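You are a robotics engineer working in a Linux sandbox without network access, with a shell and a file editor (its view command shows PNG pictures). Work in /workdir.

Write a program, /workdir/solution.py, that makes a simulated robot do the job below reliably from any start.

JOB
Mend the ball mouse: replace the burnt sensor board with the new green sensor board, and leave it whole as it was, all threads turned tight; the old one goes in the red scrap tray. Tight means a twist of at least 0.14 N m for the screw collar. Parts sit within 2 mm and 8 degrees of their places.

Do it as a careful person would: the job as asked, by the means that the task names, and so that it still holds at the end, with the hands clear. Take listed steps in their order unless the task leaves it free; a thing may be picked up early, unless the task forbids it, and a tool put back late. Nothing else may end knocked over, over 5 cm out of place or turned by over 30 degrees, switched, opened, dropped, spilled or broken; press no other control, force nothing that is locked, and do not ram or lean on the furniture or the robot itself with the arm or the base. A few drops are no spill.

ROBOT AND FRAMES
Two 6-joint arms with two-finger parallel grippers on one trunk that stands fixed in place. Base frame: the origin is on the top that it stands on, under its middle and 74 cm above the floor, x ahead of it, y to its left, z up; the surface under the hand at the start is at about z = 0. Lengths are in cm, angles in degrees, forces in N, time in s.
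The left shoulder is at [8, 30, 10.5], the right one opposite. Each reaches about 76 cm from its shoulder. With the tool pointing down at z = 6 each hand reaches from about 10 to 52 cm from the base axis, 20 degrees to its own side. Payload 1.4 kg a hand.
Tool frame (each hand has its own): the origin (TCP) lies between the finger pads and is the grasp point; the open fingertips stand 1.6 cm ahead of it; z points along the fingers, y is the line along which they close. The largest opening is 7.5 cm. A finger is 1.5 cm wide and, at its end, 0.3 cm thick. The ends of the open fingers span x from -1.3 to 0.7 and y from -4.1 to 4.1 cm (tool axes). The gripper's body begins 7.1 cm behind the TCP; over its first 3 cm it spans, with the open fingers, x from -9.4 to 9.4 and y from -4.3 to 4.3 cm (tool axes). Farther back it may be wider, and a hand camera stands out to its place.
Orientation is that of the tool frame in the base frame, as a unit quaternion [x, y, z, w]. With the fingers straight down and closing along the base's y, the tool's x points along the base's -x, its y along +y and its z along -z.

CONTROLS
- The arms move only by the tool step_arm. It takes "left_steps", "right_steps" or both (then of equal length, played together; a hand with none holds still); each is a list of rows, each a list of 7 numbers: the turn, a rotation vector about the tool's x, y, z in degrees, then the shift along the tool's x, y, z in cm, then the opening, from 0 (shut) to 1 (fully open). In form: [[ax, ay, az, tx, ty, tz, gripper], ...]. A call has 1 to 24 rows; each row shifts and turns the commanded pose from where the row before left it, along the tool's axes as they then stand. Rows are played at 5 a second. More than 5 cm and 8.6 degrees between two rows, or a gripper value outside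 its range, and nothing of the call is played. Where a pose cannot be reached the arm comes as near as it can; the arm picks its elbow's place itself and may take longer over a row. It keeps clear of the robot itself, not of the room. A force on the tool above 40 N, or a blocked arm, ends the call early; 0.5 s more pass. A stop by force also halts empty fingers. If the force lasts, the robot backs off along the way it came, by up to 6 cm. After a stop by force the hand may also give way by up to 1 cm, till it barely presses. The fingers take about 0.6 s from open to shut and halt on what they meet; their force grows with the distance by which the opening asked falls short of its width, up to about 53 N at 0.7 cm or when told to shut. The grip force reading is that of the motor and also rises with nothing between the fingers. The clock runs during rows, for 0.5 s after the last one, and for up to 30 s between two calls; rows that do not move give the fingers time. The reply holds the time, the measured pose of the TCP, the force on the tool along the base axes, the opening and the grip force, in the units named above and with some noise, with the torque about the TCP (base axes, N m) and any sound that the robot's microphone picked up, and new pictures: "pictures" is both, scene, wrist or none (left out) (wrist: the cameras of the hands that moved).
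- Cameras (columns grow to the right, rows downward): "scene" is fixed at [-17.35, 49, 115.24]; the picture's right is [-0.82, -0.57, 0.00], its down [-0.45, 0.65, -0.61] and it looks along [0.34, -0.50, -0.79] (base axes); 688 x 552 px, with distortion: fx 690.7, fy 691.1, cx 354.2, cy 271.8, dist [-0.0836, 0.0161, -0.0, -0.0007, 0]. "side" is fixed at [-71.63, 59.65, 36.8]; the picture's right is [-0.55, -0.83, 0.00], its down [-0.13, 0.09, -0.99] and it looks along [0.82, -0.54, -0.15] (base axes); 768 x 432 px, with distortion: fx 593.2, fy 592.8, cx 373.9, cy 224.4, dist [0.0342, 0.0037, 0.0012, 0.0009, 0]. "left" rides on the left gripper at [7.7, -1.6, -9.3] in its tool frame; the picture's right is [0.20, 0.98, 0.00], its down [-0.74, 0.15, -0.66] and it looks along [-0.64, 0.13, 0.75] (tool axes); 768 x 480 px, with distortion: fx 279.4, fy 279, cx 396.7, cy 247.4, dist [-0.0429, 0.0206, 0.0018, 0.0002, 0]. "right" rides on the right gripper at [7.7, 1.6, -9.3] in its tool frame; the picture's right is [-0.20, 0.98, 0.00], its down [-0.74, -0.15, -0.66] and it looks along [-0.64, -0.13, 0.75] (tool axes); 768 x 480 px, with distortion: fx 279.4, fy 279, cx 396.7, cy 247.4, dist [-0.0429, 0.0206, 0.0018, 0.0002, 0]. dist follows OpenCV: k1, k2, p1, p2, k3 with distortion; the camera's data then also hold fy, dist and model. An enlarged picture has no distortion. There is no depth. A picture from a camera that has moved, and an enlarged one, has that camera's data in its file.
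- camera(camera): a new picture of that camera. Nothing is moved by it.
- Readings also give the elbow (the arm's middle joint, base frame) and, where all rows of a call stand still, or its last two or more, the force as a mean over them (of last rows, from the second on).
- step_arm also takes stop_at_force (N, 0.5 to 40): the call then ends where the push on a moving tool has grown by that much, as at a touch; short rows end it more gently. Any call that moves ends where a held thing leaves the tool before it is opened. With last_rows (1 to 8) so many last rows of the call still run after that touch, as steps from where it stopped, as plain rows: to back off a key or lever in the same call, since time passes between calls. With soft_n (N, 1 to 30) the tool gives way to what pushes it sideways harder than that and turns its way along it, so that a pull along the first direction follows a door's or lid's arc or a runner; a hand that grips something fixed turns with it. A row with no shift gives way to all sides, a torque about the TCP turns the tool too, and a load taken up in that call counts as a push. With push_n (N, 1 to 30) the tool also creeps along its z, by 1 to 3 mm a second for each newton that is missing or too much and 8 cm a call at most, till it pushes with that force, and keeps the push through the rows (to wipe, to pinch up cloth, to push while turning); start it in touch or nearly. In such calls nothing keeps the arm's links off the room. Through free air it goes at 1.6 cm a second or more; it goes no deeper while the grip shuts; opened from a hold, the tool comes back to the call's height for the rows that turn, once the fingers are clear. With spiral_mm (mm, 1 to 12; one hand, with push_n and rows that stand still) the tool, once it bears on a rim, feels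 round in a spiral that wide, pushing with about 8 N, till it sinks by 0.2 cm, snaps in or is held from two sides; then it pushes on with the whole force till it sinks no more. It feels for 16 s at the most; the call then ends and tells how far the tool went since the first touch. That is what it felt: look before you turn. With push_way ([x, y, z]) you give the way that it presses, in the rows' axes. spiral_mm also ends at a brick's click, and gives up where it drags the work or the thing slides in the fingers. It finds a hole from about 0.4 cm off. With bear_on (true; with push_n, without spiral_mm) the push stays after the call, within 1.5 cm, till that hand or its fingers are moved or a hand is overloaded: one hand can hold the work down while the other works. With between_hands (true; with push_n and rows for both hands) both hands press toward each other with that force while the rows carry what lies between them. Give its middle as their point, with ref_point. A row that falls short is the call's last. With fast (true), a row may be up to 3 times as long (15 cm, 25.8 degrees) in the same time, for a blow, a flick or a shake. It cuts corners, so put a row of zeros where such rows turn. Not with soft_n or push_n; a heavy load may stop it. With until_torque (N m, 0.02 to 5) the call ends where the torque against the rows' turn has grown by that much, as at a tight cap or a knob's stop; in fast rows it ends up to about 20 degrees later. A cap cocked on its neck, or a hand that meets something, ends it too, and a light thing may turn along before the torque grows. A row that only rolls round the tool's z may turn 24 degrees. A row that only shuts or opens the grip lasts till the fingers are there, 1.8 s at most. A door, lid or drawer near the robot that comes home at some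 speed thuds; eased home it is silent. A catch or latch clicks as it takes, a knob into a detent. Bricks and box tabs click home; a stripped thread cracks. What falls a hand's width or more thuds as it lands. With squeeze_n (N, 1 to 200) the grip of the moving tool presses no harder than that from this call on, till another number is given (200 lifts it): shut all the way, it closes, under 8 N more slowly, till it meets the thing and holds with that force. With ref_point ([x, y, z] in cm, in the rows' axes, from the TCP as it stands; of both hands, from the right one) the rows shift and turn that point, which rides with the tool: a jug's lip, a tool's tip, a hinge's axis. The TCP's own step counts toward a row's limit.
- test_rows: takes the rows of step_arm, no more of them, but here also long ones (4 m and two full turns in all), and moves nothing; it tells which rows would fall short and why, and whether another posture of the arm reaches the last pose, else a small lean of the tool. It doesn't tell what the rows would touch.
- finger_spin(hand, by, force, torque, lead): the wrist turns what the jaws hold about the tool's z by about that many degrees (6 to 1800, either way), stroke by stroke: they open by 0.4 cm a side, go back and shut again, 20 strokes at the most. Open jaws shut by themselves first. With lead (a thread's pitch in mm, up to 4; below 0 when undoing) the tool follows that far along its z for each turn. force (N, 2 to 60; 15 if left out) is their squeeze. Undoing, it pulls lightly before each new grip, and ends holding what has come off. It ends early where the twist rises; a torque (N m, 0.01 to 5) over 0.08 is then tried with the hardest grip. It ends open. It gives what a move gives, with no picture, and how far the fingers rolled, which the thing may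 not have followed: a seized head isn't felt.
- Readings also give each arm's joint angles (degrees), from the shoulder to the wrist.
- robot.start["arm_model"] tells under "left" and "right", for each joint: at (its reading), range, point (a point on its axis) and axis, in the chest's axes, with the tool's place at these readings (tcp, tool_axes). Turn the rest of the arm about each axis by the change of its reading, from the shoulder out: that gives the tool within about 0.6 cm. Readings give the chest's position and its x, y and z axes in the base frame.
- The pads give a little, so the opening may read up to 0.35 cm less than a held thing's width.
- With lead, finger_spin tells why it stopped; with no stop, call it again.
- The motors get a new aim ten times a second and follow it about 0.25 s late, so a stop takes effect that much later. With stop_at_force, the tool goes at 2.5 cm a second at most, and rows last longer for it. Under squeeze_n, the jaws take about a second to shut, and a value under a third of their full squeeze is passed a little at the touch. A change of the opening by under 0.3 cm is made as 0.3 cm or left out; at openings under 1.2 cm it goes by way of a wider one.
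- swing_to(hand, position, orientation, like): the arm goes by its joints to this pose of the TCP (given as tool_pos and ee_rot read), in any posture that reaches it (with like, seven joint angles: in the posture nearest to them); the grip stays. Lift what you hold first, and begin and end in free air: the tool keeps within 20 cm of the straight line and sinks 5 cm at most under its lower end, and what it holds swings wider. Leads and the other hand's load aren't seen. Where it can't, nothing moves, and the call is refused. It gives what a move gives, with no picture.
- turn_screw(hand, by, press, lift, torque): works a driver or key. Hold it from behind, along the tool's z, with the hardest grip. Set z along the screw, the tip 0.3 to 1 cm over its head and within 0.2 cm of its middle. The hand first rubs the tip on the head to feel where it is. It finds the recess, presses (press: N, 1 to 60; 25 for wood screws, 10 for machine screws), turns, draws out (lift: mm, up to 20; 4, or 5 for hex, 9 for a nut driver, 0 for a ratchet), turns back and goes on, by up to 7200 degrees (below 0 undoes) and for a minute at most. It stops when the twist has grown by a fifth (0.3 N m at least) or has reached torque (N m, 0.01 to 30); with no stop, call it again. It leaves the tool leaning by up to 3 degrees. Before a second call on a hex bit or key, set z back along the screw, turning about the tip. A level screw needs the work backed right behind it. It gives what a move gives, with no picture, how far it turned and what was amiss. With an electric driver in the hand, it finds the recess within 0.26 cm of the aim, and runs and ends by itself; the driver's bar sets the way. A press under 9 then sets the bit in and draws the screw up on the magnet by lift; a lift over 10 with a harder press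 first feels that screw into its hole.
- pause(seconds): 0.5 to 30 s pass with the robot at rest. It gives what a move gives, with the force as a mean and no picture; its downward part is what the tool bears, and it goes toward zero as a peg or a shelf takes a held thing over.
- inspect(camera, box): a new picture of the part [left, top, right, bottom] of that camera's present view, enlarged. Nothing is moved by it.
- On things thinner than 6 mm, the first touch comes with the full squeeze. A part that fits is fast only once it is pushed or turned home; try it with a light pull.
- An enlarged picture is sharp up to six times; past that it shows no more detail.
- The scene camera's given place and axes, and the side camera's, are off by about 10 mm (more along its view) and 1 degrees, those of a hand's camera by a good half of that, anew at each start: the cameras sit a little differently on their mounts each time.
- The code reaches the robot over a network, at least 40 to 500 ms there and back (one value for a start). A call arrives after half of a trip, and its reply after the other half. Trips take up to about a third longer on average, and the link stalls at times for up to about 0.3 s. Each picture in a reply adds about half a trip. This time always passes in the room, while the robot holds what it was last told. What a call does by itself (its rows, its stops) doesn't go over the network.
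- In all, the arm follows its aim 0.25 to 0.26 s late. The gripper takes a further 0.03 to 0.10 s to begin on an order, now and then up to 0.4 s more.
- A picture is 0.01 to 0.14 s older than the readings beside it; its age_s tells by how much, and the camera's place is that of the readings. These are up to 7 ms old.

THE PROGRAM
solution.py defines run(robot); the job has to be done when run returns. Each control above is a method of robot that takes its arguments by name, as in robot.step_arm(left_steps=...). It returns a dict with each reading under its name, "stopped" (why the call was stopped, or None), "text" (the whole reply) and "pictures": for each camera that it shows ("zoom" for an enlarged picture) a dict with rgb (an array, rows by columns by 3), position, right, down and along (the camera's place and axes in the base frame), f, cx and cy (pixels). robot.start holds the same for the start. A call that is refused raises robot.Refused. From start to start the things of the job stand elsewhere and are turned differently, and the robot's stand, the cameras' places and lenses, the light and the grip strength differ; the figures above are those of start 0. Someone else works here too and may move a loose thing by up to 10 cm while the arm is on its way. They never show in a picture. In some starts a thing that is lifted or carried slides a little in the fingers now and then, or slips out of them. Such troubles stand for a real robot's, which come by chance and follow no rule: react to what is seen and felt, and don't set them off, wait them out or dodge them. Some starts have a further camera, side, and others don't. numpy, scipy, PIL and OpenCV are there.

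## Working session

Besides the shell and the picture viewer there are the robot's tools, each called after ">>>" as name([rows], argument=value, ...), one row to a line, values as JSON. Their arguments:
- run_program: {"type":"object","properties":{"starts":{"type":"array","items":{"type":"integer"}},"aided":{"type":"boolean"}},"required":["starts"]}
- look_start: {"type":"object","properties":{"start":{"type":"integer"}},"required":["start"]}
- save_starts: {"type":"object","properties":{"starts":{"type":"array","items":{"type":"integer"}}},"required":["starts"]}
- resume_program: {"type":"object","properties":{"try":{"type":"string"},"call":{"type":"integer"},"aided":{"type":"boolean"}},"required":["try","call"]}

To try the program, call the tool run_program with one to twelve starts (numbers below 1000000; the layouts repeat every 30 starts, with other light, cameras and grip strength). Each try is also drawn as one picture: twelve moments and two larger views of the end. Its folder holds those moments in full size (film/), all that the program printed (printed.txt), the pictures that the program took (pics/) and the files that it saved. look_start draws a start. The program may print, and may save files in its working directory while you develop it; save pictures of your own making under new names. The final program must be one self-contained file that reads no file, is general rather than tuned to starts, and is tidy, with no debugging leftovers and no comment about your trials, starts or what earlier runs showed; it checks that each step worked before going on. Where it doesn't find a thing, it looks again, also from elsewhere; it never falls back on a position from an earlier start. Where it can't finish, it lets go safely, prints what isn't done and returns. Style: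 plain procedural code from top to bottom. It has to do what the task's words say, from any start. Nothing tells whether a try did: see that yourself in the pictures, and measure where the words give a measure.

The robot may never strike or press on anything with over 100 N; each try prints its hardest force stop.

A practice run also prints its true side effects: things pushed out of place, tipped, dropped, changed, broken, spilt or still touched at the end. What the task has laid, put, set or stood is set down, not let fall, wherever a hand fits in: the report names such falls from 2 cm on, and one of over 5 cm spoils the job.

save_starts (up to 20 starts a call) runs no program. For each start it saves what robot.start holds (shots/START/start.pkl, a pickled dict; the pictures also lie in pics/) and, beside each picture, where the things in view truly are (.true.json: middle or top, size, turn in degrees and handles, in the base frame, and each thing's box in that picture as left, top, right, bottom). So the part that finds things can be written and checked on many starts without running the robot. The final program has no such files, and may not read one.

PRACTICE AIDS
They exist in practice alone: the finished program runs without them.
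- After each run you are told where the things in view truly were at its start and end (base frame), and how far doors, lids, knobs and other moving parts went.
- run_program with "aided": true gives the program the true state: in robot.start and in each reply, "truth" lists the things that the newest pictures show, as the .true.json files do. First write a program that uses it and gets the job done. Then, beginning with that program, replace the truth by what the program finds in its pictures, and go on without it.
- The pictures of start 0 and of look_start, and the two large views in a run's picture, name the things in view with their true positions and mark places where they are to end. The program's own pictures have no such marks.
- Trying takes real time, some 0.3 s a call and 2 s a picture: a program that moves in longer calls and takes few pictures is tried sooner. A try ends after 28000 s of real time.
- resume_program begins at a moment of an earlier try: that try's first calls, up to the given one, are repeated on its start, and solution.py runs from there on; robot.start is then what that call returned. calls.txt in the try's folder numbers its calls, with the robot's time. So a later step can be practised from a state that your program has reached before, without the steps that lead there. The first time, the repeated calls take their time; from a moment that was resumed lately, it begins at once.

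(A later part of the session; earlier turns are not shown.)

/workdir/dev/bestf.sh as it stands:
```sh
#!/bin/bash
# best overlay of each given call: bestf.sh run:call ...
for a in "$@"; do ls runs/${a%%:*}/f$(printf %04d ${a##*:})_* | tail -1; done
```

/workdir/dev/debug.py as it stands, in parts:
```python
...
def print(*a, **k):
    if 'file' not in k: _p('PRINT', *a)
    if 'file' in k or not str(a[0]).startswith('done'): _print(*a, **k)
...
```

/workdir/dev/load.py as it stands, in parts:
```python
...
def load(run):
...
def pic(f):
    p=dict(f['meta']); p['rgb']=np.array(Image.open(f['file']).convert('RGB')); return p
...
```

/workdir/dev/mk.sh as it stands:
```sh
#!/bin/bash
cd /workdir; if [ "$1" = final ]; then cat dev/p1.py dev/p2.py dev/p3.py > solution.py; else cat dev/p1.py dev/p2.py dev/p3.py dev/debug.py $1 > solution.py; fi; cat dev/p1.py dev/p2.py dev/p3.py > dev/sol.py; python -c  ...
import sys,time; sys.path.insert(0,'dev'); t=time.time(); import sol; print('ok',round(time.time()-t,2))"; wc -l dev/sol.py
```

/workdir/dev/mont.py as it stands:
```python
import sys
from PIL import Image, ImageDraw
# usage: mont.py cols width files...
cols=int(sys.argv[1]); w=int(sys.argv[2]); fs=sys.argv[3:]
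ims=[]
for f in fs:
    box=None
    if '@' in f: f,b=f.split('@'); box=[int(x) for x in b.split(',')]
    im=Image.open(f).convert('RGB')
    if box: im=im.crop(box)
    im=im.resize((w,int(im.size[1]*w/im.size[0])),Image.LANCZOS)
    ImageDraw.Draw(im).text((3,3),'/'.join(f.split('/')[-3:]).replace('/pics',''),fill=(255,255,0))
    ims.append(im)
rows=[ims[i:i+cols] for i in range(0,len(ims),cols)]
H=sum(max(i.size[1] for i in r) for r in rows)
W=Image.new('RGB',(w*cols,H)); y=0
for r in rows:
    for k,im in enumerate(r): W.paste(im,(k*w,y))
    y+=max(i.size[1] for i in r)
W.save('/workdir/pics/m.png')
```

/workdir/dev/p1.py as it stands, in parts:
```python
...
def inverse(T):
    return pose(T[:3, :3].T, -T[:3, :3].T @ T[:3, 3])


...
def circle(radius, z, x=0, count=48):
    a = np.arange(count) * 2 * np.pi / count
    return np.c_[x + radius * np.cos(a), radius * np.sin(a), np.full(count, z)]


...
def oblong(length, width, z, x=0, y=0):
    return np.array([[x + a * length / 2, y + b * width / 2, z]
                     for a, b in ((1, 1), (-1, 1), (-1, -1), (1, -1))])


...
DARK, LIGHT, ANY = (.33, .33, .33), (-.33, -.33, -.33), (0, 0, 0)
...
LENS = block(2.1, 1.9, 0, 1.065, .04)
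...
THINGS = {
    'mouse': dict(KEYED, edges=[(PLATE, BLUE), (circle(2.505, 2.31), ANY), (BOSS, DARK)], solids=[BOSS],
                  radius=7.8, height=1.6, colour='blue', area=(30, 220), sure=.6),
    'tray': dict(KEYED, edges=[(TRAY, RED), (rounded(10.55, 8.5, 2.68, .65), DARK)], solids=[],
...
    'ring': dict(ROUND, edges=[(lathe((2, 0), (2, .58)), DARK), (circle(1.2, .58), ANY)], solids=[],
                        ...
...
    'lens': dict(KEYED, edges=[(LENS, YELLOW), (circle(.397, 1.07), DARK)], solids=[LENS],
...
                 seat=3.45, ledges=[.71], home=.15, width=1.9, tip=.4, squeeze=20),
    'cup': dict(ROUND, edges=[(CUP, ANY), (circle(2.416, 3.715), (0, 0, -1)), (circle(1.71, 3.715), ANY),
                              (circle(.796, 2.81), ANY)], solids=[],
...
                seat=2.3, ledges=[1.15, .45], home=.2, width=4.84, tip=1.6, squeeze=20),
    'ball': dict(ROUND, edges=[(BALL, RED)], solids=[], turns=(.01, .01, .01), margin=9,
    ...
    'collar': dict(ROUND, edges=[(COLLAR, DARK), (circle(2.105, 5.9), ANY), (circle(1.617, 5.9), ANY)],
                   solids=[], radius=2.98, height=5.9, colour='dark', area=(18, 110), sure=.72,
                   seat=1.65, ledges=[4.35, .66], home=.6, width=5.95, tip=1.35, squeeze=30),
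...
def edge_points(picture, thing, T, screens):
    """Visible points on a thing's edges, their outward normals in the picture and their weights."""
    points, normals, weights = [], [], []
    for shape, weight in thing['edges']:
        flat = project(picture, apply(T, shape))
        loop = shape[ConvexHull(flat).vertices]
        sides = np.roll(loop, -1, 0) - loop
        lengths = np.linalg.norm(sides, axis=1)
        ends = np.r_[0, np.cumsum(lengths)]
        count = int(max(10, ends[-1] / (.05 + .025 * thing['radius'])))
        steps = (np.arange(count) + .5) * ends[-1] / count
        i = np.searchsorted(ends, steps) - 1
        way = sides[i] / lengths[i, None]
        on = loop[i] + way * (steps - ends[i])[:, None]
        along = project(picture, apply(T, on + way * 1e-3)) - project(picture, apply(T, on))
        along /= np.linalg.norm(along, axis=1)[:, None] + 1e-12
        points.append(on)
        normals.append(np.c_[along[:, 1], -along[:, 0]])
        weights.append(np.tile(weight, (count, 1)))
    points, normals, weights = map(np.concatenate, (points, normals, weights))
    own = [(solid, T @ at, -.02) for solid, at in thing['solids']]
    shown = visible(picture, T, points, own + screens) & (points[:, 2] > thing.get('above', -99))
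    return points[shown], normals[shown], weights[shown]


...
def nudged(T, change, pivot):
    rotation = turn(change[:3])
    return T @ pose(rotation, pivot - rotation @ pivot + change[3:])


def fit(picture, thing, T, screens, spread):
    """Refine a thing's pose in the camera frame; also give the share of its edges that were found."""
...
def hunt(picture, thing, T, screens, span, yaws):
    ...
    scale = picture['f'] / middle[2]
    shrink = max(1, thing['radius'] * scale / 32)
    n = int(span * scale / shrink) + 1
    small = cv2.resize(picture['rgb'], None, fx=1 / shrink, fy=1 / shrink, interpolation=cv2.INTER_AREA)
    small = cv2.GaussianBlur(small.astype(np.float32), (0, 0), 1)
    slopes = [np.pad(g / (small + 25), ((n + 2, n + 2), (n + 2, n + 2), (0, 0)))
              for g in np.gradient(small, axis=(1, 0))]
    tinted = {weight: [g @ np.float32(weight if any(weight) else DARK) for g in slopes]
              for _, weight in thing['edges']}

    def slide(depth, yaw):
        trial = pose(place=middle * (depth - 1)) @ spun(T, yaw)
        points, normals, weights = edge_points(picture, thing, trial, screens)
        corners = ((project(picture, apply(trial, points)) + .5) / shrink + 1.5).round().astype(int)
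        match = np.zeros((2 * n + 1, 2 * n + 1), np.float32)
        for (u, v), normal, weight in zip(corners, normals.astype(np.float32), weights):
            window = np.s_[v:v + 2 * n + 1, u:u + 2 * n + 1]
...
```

View /workdir/pics/m.png

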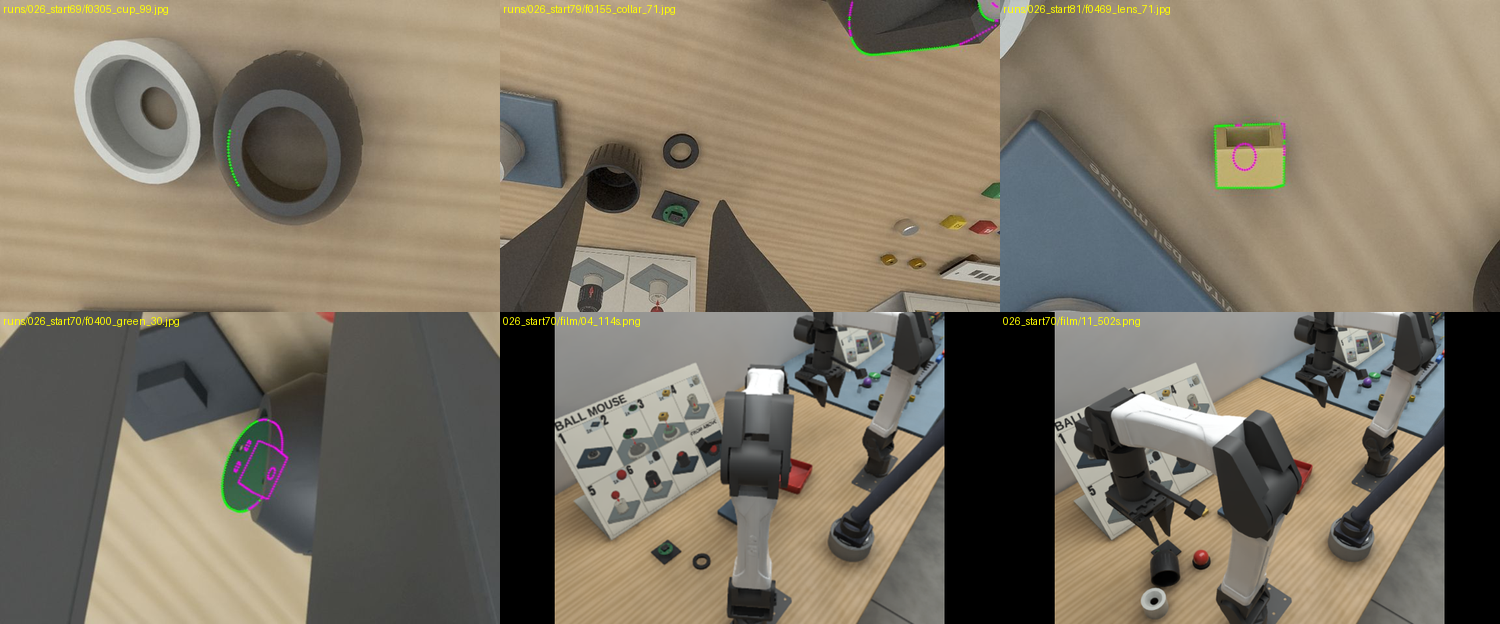

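```bash
cd /workdir/dev; python - <<'E'
def sub(f,a,b):
    s=open(f).read(); assert s.count(a)==1,(f,a,s.count(a)); open(f,'w').write(s.replace(a,b))
sub('p1.py','''    points, normals, weights = [], [], []
    for shape, weight in thing['edges']:
''','''    points, normals, weights = [], [], []
    edges, eye_height = thing['edges'], inverse(T)[2, 3]
    if 'underside' in thing and eye_height < thing['height']:
        edges = edges[:1] + (thing['underside'] if eye_height < 0 else [])
    for shape, weight in edges:
''')
sub('p1.py',"for _, weight in thing['edges']}","for _, weight in thing['edges'] + thing.get('underside', [])}")
sub('p1.py',"(circle(.397, 1.07), DARK)], solids=[LENS],\n","(circle(.397, 1.07), DARK)], solids=[LENS],\n                 underside=[(oblong(1.7, 1.3, 0), ANY)],\n")
sub('p1.py',"(circle(.796, 2.81), ANY)], solids=[],\n","(circle(.796, 2.81), ANY)], solids=[],\n                underside=[(circle(2.416, 0), (0, 0, -1)), (circle(1.96, 0), ANY)],\n")
sub('p1.py',"                   solids=[], radius=2.98,","                   underside=[(circle(2.7, 0), ANY)], solids=[],\n                   radius=2.98,")
E
./mk.sh; cat > t29.py <<'E'
from replay import *
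def flip(T,th): return S.nudged(T,np.r_[180,0,0,0,0,0],np.array([0,0,th['height']/2]))
def get(run,name,n): return max((f for f in load(run) if f['name']==name and f['n']==n),key=lambda f:f['q'])
for run,n in(('025_start77',544),('025_start74',466),('024_start68',463)):
    f=get(run,'cup',n); th=S.THINGS['cup']; p=pic(f)
    print('cup',[(r,round(S.fit(p,dict(th,underside=[th['underside'][0],(S.circle(r,0),S.ANY)]),flip(f['T1'],th),f['screens'],(3,3,.1,1,1,1))[1],2)) for r in (1.85,1.88,1.91,1.94,1.97,2,2.03)])
for run,n in(('024_start62',567),('024_start62',569),('024_start62',599)):
    f=get(run,'lens',n); th=S.THINGS['lens']; p=pic(f)
    R=[(round(S.fit(p,dict(th,underside=[(S.oblong(a,b,0),S.ANY)]),flip(f['T1'],th),f['screens'],(3,3,6,1,1,1))[1],2),a,b) for a in (1.62,1.66,1.7,1.74,1.78) for b in (1.22,1.26,1.3,1.34,1.38)]
    print('lens',sorted(R)[::-1][:6])
F=[f for f in load('026_start79') if f['name']=='collar' and f['n']>140]
ns=sorted({f['n'] for f in F}); print(ns)
E
python t29.py; cd ..; python dev/mont.py 4 400 $(for n in $(ls runs/026_start79/f01[4-7]*_collar* | sed 's/.*f0*\([0-9]*\)_.*/\1/' | uniq | head -8); do dev/bestf.sh 026_start79:$n; done)
```

```text
ok 0.62
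1376 dev/sol.py
cup [(1.85, np.float64(0.78)), (1.88, np.float64(0.78)), (1.91, np.float64(0.78)), (1.94, np.float64(0.83)), (1.97, np.float64(0.95)), (2, np.float64(0.96)), (2.03, np.float64(0.95))]
cup [(1.85, np.float64(0.79)), (1.88, np.float64(0.79)), (1.91, np.float64(0.78)), (1.94, np.float64(0.86)), (1.97, np.float64(0.92)), (2, np.float64(0.96)), (2.03, np.float64(0.95))]
cup [(1.85, np.float64(0.77)), (1.88, np.float64(0.77)), (1.91, np.float64(0.76)), (1.94, np.float64(0.78)), (1.97, np.float64(0.77)), (2, np.float64(0.91)), (2.03, np.float64(0.87))]
lens [(np.float64(0.97), 1.66, 1.34), (np.float64(0.97), 1.62, 1.34), (np.float64(0.96), 1.7, 1.34), (np.float64(0.95), 1.7, 1.3), (np.float64(0.95), 1.66, 1.3), (np.float64(0.95), 1.62, 1.3)]
lens [(np.float64(0.91), 1.7, 1.3), (np.float64(0.89), 1.66, 1.3), (np.float64(0.85), 1.78, 1.3), (np.float64(0.83), 1.74, 1.3), (np.float64(0.82), 1.62, 1.3), (np.float64(0.81), 1.66, 1.26)]
lens [(np.float64(0.9), 1.78, 1.26), (np.float64(0.9), 1.7, 1.26), (np.float64(0.87), 1.74, 1.26), (np.float64(0.86), 1.74, 1.3), (np.float64(0.85), 1.78, 1.3), (np.float64(0.85), 1.66, 1.26)]
[141, 142, 143, 144, 147, 148, 149, 150, 151, 155, 156, 157, 160, 165, 166, 167, 168, 171, 172, 175, 176, 177, 181, 182, 183, 184, 185, 188, 189, 190, 191, 196, 197, 198, 201, 204, 205, 206, 209, 210, 211, 212, 215]
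```

View /workdir/pics/m.png

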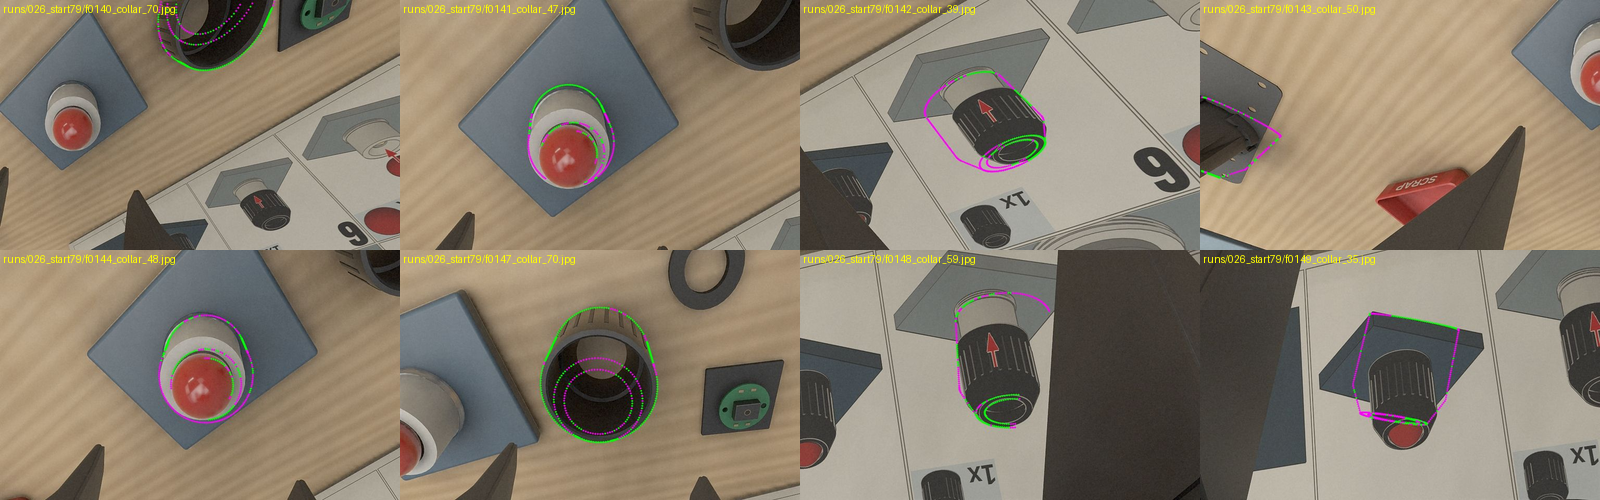

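```bash
cd /workdir && wc -l dev/p1.py dev/p2.py dev/p3.py dev/debug.py && cat dev/mk.sh && cat dev/p1.py
```

```text
  393 dev/p1.py
  493 dev/p2.py
  490 dev/p3.py
   73 dev/debug.py
 1449 total
#!/bin/bash
cd /workdir; if [ "$1" = final ]; then cat dev/p1.py dev/p2.py dev/p3.py > solution.py; else cat dev/p1.py dev/p2.py dev/p3.py dev/debug.py $1 > solution.py; fi; cat dev/p1.py dev/p2.py dev/p3.py > dev/sol.py; python -c "
import sys,time; sys.path.insert(0,'dev'); t=time.time(); import sol; print('ok',round(time.time()-t,2))"; wc -l dev/sol.py
"""Mend the ball mouse: swap its burnt sensor board for the green one.

The mouse is a stack on a threaded boss: board, lens, bearing cup, ball, screw collar.
Things are found with the hand cameras, by colour first and then by fitting their outlines.
Poses are 4 x 4 matrices in the base frame; lengths are in cm and angles in degrees.
"""
import cv2
import numpy as np
from scipy.spatial import ConvexHull


class Retry(Exception):
    """A part slipped, was missed or did not go in; the step can be begun again."""


class Stuck(Exception):
    """The job cannot be finished."""


# ---------------------------------------------------------------- geometry

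def turn(vector):
    return cv2.Rodrigues(np.radians(np.asarray(vector, float)))[0]


def angles(rotation):
    return np.degrees(cv2.Rodrigues(np.ascontiguousarray(rotation))[0].ravel())


def pose(rotation=(0, 0, 0), place=(0, 0, 0)):
    T = np.eye(4)
    T[:3, :3] = turn(rotation) if np.ndim(rotation) == 1 else rotation
    T[:3, 3] = place
    return T


def inverse(T):
    return pose(T[:3, :3].T, -T[:3, :3].T @ T[:3, 3])


def apply(T, points):
    return np.asarray(points, float) @ T[:3, :3].T + T[:3, 3]


def raised(T, height):
    return pose(place=(0, 0, height)) @ T


def spun(T, angle):
    return T @ pose((0, 0, angle))


def level(T):
    return pose((0, 0, heading(T[:, 0])), T[:3, 3])


def facing(T, other):
    """The things look the same after half a turn: give the reading that is nearer to another pose."""
    return T if T[:3, 0] @ other[:3, 0] >= 0 else spun(T, 180)


def heading(vector):
    return np.degrees(np.arctan2(vector[1], vector[0]))


def wrap(angle, period=360):
    return (angle + period / 2) % period - period / 2


def lean(T):
    return np.degrees(np.arccos(np.clip(T[2, 2], -1, 1)))


def difference(goal, T):
    return np.r_[angles(goal[:3, :3] @ T[:3, :3].T), goal[:3, 3] - T[:3, 3]]


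def downward(yaw, tilt=0):
    """Tool axes with the fingers down, the camera facing yaw and the tips tilted that way."""
    return turn((0, 0, yaw)) @ turn((0, -tilt, 0)) @ np.diag([-1.0, 1, -1])


def circle(radius, z, x=0, count=48):
    a = np.arange(count) * 2 * np.pi / count
    return np.c_[x + radius * np.cos(a), radius * np.sin(a), np.full(count, z)]


def lathe(*profile, count=48):
    return np.vstack([circle(radius, z, count=count) for radius, z in profile])


def sphere(radius, z, count):
    steps = np.linspace(0, np.pi, count + 1)
    return lathe(*zip(radius * np.sin(steps), z + radius * np.cos(steps)), count=2 * count)


def oblong(length, width, z, x=0, y=0):
    return np.array([[x + a * length / 2, y + b * width / 2, z]
                     for a, b in ((1, 1), (-1, 1), (-1, -1), (1, -1))])


def rounded(length, width, z, rounding):
    corners = oblong(length - 2 * rounding, width - 2 * rounding, z)
    return (corners[:, None] + circle(rounding, 0, count=24)).reshape(-1, 3)


def block(length, width, foot, top, rounding):
    r = rounding
    corners = np.vstack([oblong(length - 2 * r, width - 2 * r, z) for z in (foot + r, top - r)])
    return (corners[:, None] + sphere(r, 0, 8)).reshape(-1, 3)


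def faces(points):
    return np.unique(ConvexHull(points).equations.round(4), axis=0)


# ---------------------------------------------------------------- the things

# An edge is (points, colour weights): the weighted colour rises across it, going outward.
# Points that lie in one plane are a line on the thing; others stand for their silhouette.
DARK, LIGHT, ANY = (.33, .33, .33), (-.33, -.33, -.33), (0, 0, 0)
BLUE, RED, YELLOW = (.5, 0, -.5), (-.6, .3, .3), (-.3, -.3, .6)
GREEN, NOT_GREEN, GOLD = (.4, -.7, .3), (-.4, .7, -.3), (-.8, .4, 0)

PLATE = block(12.02, 10, .97, 1.57, .25)
BOSS = lathe((1.83, 2.31), (1.83, 2.75))
DISC = lathe((1.66, 0), (1.66, .16))
CHIP = block(1.6, 1.2, .16, .87, .04)
PADS = [oblong(.32, .175, .25, x, y) for x in (-.4, .4) for y in (-1.258, 1.258)]
LENS = block(2.1, 1.9, 0, 1.065, .04)
CUP = lathe((2.416, 0), (2.416, 3.715))
BALL = sphere(1.65, 1.7, 16)
COLLAR = lathe((2.975, 0), (2.975, 4.37), (2.105, 5.9))
TRAY = np.vstack([rounded(10.9, 9, .55, .87), rounded(11, 8.97, 2.68, .8)])

# radius, height: bulk.  colour, area: its patch in a picture (cm2).  keyed: its yaw matters.
# turns: how freely a fit may turn it about x, y and z.  margin: what a picture shows round it.
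# sure: the share of its edges that a picture has to show when it is sought.
# seat: height of its foot in the mouse; home: how far above that it counts as seated.
# ledges: heights over the seat at which it has to pass an edge.
# width, tip, squeeze: the grip's width, the height of the fingertips over its foot, and the force.
KEYED = dict(keyed=True, turns=(3, 3, 6), margin=0)
ROUND = dict(KEYED, keyed=False, turns=(3, 3, .1))
BOARD = dict(KEYED, solids=[DISC, CHIP], radius=1.7, height=.87,
             seat=3.29, ledges=[.55], home=.15, width=1.2, tip=.47, squeeze=20)
THINGS = {
    'mouse': dict(KEYED, edges=[(PLATE, BLUE), (circle(2.505, 2.31), ANY), (BOSS, DARK)], solids=[BOSS],
                  radius=7.8, height=1.6, colour='blue', area=(30, 220), sure=.6),
    'tray': dict(KEYED, edges=[(TRAY, RED), (rounded(10.55, 8.5, 2.68, .65), DARK)], solids=[],
                 radius=7.1, height=2.8, colour='red', area=(40, 220), sure=.55),
    'ring': dict(ROUND, edges=[(lathe((2, 0), (2, .58)), DARK), (circle(1.2, .58), ANY)], solids=[],
                 radius=2, height=.6, colour='dark', area=(4, 22), sure=.72),
    'burnt board': dict(BOARD, edges=[(DISC, ANY), (circle(.205, .87), LIGHT)]
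                        + [(pad, LIGHT) for pad in PADS], colour='dark', area=(1.5, 16), sure=.84),
    'green board': dict(BOARD, edges=[(DISC, GREEN), (CHIP, NOT_GREEN), (circle(.205, .87), LIGHT)]
                        + [(pad, GOLD) for pad in PADS], colour='green', area=(1.5, 14), sure=.65),
    'lens': dict(KEYED, edges=[(LENS, YELLOW), (circle(.397, 1.07), DARK)], solids=[LENS],
                 underside=[(oblong(1.7, 1.3, 0), ANY)],
                 radius=1.42, height=1.07, colour='yellow', area=(1.5, 12), sure=.8,
                 seat=3.45, ledges=[.71], home=.15, width=1.9, tip=.4, squeeze=20),
    'cup': dict(ROUND, edges=[(CUP, ANY), (circle(2.416, 3.715), (0, 0, -1)), (circle(1.71, 3.715), ANY),
                              (circle(.796, 2.81), ANY)], solids=[],
                underside=[(circle(2.416, 0), (0, 0, -1)), (circle(1.96, 0), ANY)],
                radius=2.42, height=3.7, colour='white', area=(6, 60), sure=.8,
                seat=2.3, ledges=[1.15, .45], home=.2, width=4.84, tip=1.6, squeeze=20),
    'ball': dict(ROUND, edges=[(BALL, RED)], solids=[], turns=(.01, .01, .01), margin=9,
                 radius=1.7, height=3.4, colour='red', area=(4, 22), sure=.7,
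                 seat=5.05, ledges=[], home=.5, width=3.4, tip=1.25, squeeze=25),
    'collar': dict(ROUND, edges=[(COLLAR, DARK), (circle(2.105, 5.9), ANY), (circle(1.617, 5.9), ANY)],
                   underside=[(circle(2.7, 0), ANY)], solids=[],
                   radius=2.98, height=5.9, colour='dark', area=(18, 110), sure=.72,
                   seat=1.65, ledges=[4.35, .66], home=.6, width=5.95, tip=1.35, squeeze=30),
}
for thing in THINGS.values():
    thing['solids'] = [(faces(piece), np.eye(4)) for piece in thing['solids']]

# The parts' bodies, each of which may hide those before it.
BODIES = {'burnt board': [DISC, CHIP], 'green board': [DISC, CHIP], 'lens': [LENS],
          'cup': [CUP], 'collar': [COLLAR], 'ball': [sphere(1.7, 1.7, 6)]}
BODIES = {name: [faces(piece) for piece in pieces] for name, pieces in BODIES.items()}

LANDMARKS = ('mouse', 'tray', 'ring')
PIN_TOP = 3.85
FULL_GAP = 7.5
PLAY = 1.2     # how much wider than a part the fingers open
PITCH = .2
THREAD = .4    # how far the collar rises before it comes off
TIGHT = .31    # the twist (N m) that only the collar's seat can give
FINGERTIP = np.array([.1, 0, 1.6])
JOINTS = (0, 1, 3, 4, 5, 6)
SIDE = {'left': 1, 'right': -1}
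ROBOT_COLUMNS = [(0, 0, 6, 99), (6, 30, 6, 99), (6, -30, 6, 99)]
CELLS = np.mgrid[8:58, -52:53, 0:1].reshape(3, -1).T.astype(float)
LOOKOUTS = ((20, 22, 0), (20, 5, -10), (28, 18, -60), (27, 34, 10), (20, 12, 50))

ROOM = {}      # the robot, its readings, and which cells of the table were seen and are bare
ARMS = {}      # for each hand: its kinematics, errors, camera and what it holds
PLACES = {}    # for each thing: its pose as last seen
STACK = {}     # for each part in the mouse: its pose in the mouse's frame


def finger(gap, side):
    """The blade of one finger, in the tool frame."""
    tip = [[x, y, 1.6] for x in (.7, -.42) for y in (0, .28)]
    root = [[x, y, -1.2] for x in (.7, -2.9) for y in (.05, .82)]
    return (np.array(tip + root) + [0, gap / 2, 0]) * [1, side, 1]


def finger_root(gap, side):
    low = [[x, y, -1.2] for x in (.7, -4.5) for y in (.05, .82)]
    high = [[x, y, -5] for x in (.7, -9.4) for y in (.3, 3)]
    return (np.array(low + high) + [0, gap / 2, 0]) * [1, side, 1]


# ---------------------------------------------------------------- outlines in pictures

def project(picture, points):
    x, y = points[..., 0] / points[..., 2], points[..., 1] / points[..., 2]
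    k1, k2, p1, p2, k3 = picture.get('dist', np.zeros(5))
    r = x * x + y * y
    s = 1 + r * (k1 + r * (k2 + r * k3))
    u = x * s + 2 * p1 * x * y + p2 * (r + 2 * x * x)
    v = y * s + 2 * p2 * x * y + p1 * (r + 2 * y * y)
    return np.stack([u * picture['f'] + picture['cx'],
                     v * picture.get('fy', picture['f']) + picture['cy']], -1)


def ray(picture, pixel):
    lens = np.array([[picture['f'], 0, picture['cx']],
                     [0, picture.get('fy', picture['f']), picture['cy']], [0, 0, 1.0]])
    flat = cv2.undistortPoints(np.array([[pixel]], float), lens,
                               np.array(picture.get('dist', np.zeros(5)), float))
    direction = np.r_[flat.ravel(), 1]
    return direction / np.linalg.norm(direction)


def hidden(solid, eye, points, margin):
    """Whether the lines of sight from the eye to the points pass through a convex solid."""
    start = solid[:, :3] @ eye + solid[:, 3] - margin
    slope = (points - eye) @ solid[:, :3].T
    crossing = -start / np.where(slope == 0, 1e-12, slope)
    return np.where(slope < 0, crossing, 0).max(1) < np.where(slope >= 0, crossing, 1).min(1).clip(max=1)


def visible(picture, T, points, screens):
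    """Which points of a thing at T (camera frame) show; screens are (solid, pose, margin)."""
    seen = apply(T, points)
    ahead = seen[:, 2] > .4 * np.linalg.norm(seen, axis=1)
    pixels = project(picture, np.where(ahead[:, None], seen, [0, 0, 1]))
    shown = ahead & (pixels > 3).all(1) & (pixels < np.array(picture['rgb'].shape[1::-1]) - 4).all(1)
    for solid, at, margin in screens:
        back = inverse(at)
        shown &= ~hidden(solid, back[:3, 3], apply(back, seen), margin)
    return shown


def edge_points(picture, thing, T, screens):
    """Visible points on a thing's edges, their outward normals in the picture and their weights."""
    points, normals, weights = [], [], []
    edges, eye_height = thing['edges'], inverse(T)[2, 3]
    if 'underside' in thing and eye_height < thing['height']:
        edges = edges[:1] + (thing['underside'] if eye_height < 0 else [])
    for shape, weight in edges:
        flat = project(picture, apply(T, shape))
        loop = shape[ConvexHull(flat).vertices]
        sides = np.roll(loop, -1, 0) - loop
        lengths = np.linalg.norm(sides, axis=1)
        ends = np.r_[0, np.cumsum(lengths)]
        count = int(max(10, ends[-1] / (.05 + .025 * thing['radius'])))
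        steps = (np.arange(count) + .5) * ends[-1] / count
        i = np.searchsorted(ends, steps) - 1
        way = sides[i] / lengths[i, None]
        on = loop[i] + way * (steps - ends[i])[:, None]
        along = project(picture, apply(T, on + way * 1e-3)) - project(picture, apply(T, on))
        along /= np.linalg.norm(along, axis=1)[:, None] + 1e-12
        points.append(on)
        normals.append(np.c_[along[:, 1], -along[:, 0]])
        weights.append(np.tile(weight, (count, 1)))
    points, normals, weights = map(np.concatenate, (points, normals, weights))
    own = [(solid, T @ at, -.02) for solid, at in thing['solids']]
    shown = visible(picture, T, points, own + screens) & (points[:, 2] > thing.get('above', -99))
    return points[shown], normals[shown], weights[shown]


def nearest_edges(picture, pixels, normals, weights, reach):
    """For each pixel: how far along its normal the best edge lies, and that edge's contrast."""
    if 'soft' not in picture:
        picture['soft'] = cv2.GaussianBlur(picture['rgb'].astype(np.float32), (0, 0), .8)
    steps = np.arange(-reach - 4, reach + 5)
    profile = 0
    for aside in (-2, 0, 2):
        at = pixels[:, None] + normals[:, None] * steps[:, None] + aside * normals[:, None, ::-1] * [-1, 1]
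        profile = profile + cv2.remap(picture['soft'], at.astype(np.float32), None,
                                      cv2.INTER_LINEAR, borderMode=cv2.BORDER_REPLICATE) / 3
    slope = profile[:, 2:] - profile[:, :-2]
    rise = slope / (profile[:, 1:-1] + 25)
    contrast = np.where(weights.any(1)[:, None], np.einsum('nsc,nc->ns', rise, weights),
                        np.linalg.norm(rise, axis=2) / 1.7)
    here = contrast[:, 3:-3]
    peaks = np.where((here >= contrast[:, 2:-4]) & (here >= contrast[:, 4:-2]), here, 0)
    rows = np.arange(len(pixels))
    peak = (peaks * np.exp(-.5 * (steps[4:-4] / reach) ** 2)).argmax(1)
    steepness = np.linalg.norm(slope, axis=2)
    top = peak + 1 + steepness[rows[:, None], peak[:, None] + np.arange(1, 6)].argmax(1)
    a, b, c = (steepness[rows, top + k] for k in (-1, 0, 1))
    return top - reach - 3 + np.clip((a - c) / (2 * (a - 2 * b + c) - 1e-9), -1, 1), peaks[rows, peak]


def best(results):
    """Of pairs of a pose and its quality, the one with the highest quality."""
    return max(results, key=lambda result: result[1])


def nudged(T, change, pivot):
    rotation = turn(change[:3])
    return T @ pose(rotation, pivot - rotation @ pivot + change[3:])


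def fit(picture, thing, T, screens, spread):
    """Refine a thing's pose in the camera frame; also give the share of its edges that were found."""
    pivot = np.array([0, 0, thing['height'] / 2])
    stiffness = np.asarray(spread, float) ** -2
    change = np.zeros(6)
    for reach in (16, 8, 4, 3):
        points, normals, weights = edge_points(picture, thing, nudged(T, change, pivot), screens)
        if len(points) < 25:
            return T, 0

        def pixels(trial):
            return project(picture, apply(nudged(T, trial, pivot), points))

        start = pixels(change)
        offset, contrast = nearest_edges(picture, start, normals, weights, reach)
        trust = np.clip(contrast / .02 - 1, 0, 1)
        slopes = np.stack([((pixels(change + e * 1e-4) - start) * normals).sum(1) / 1e-4
                           for e in np.eye(6)], 1)
        for cutoff in np.geomspace(reach * 1.5, max(1.5, reach / 4), 6):
            miss = ((pixels(change) - start) * normals).sum(1) - offset
            weight = trust * np.clip(1 - (miss / cutoff) ** 2, 0, 1) ** 2 / max(1, reach / 4) ** 2
            change = change - np.linalg.solve(slopes.T @ (slopes * weight[:, None]) + np.diag(stiffness),
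                                              slopes.T @ (weight * miss) + stiffness * change)
    return nudged(T, change, pivot), np.mean((np.abs(miss) < 1.5) & (trust > .3))


def hunt(picture, thing, T, screens, span, yaws):
    """Slide and turn a thing's outline over the picture; give the best match at each distance."""
    pivot = np.array([0, 0, thing['height'] / 2])
    middle = apply(T, pivot)
    distance = np.linalg.norm(middle)
    scale = picture['f'] / middle[2]
    shrink = max(1, thing['radius'] * scale / 32)
    n = int(span * scale / shrink) + 1
    small = cv2.resize(picture['rgb'], None, fx=1 / shrink, fy=1 / shrink, interpolation=cv2.INTER_AREA)
    small = cv2.GaussianBlur(small.astype(np.float32), (0, 0), 1)
    slopes = [np.pad(g / (small + 25), ((n + 2, n + 2), (n + 2, n + 2), (0, 0)))
              for g in np.gradient(small, axis=(1, 0))]
    tinted = {weight: [g @ np.float32(weight if any(weight) else DARK) for g in slopes]
              for _, weight in thing['edges'] + thing.get('underside', [])}

    def slide(depth, yaw):
        trial = pose(place=middle * (depth - 1)) @ spun(T, yaw)
        points, normals, weights = edge_points(picture, thing, trial, screens)
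        corners = ((project(picture, apply(trial, points)) + .5) / shrink + 1.5).round().astype(int)
        match = np.zeros((2 * n + 1, 2 * n + 1), np.float32)
        for (u, v), normal, weight in zip(corners, normals.astype(np.float32), weights):
            window = np.s_[v:v + 2 * n + 1, u:u + 2 * n + 1]
            across, down = tinted[tuple(weight)]
            rise = np.tanh((across[window] * normal[0] + down[window] * normal[1]) / .05)
            match += rise if weight.any() else np.abs(rise) / 2
        v, u = np.unravel_index(match.argmax(), match.shape)
        way = ray(picture, project(picture, middle) + shrink * np.array([u - n, v - n]))
        return pose(place=(way * distance - middle) * depth) @ trial, match.max() / (len(points) + 10)

    steps = round(span / distance / .035)
    return [best(slide(depth, yaw) for yaw in yaws) for depth in 1 + .035 * np.arange(-steps, steps + 1)]


def measure(picture, thing, T, screens, span, yaws, spread):
    """The best fit of a thing, begun at its expected pose and at the likeliest matches round it."""
    matches = sorted(hunt(picture, thing, T, screens, span, yaws), key=lambda match: -match[1])
    return best(fit(picture, thing, start, screens, spread) for start, _ in [(T, 0)] + matches[:7])


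def colours(picture, gain):
    """Masks of the colours in a picture; the gain makes the table's wood read (1.5, 1.25, 0.9)."""
    r, g, b = np.log(cv2.GaussianBlur(picture['rgb'].astype(np.float32), (0, 0), 1) * gain + .05).transpose(2, 0, 1)
    return {'wood': (np.abs(r - g - .18) < .12) & (np.abs(g - b - .33) < .17) & (g > -.65),
            'blue': (b - r > .15) & (g > -.7),
            'green': (g - r > .25) & (g - b > .1),
            'red': r - g > .52,
            'yellow': (g - b > .52) & (r - g < .3),
            'white': (np.abs(r - b - .07) < .2) & (g > -.35),
            'dark': (np.maximum(r, g) < -.35) & (g - r < .3)}
```

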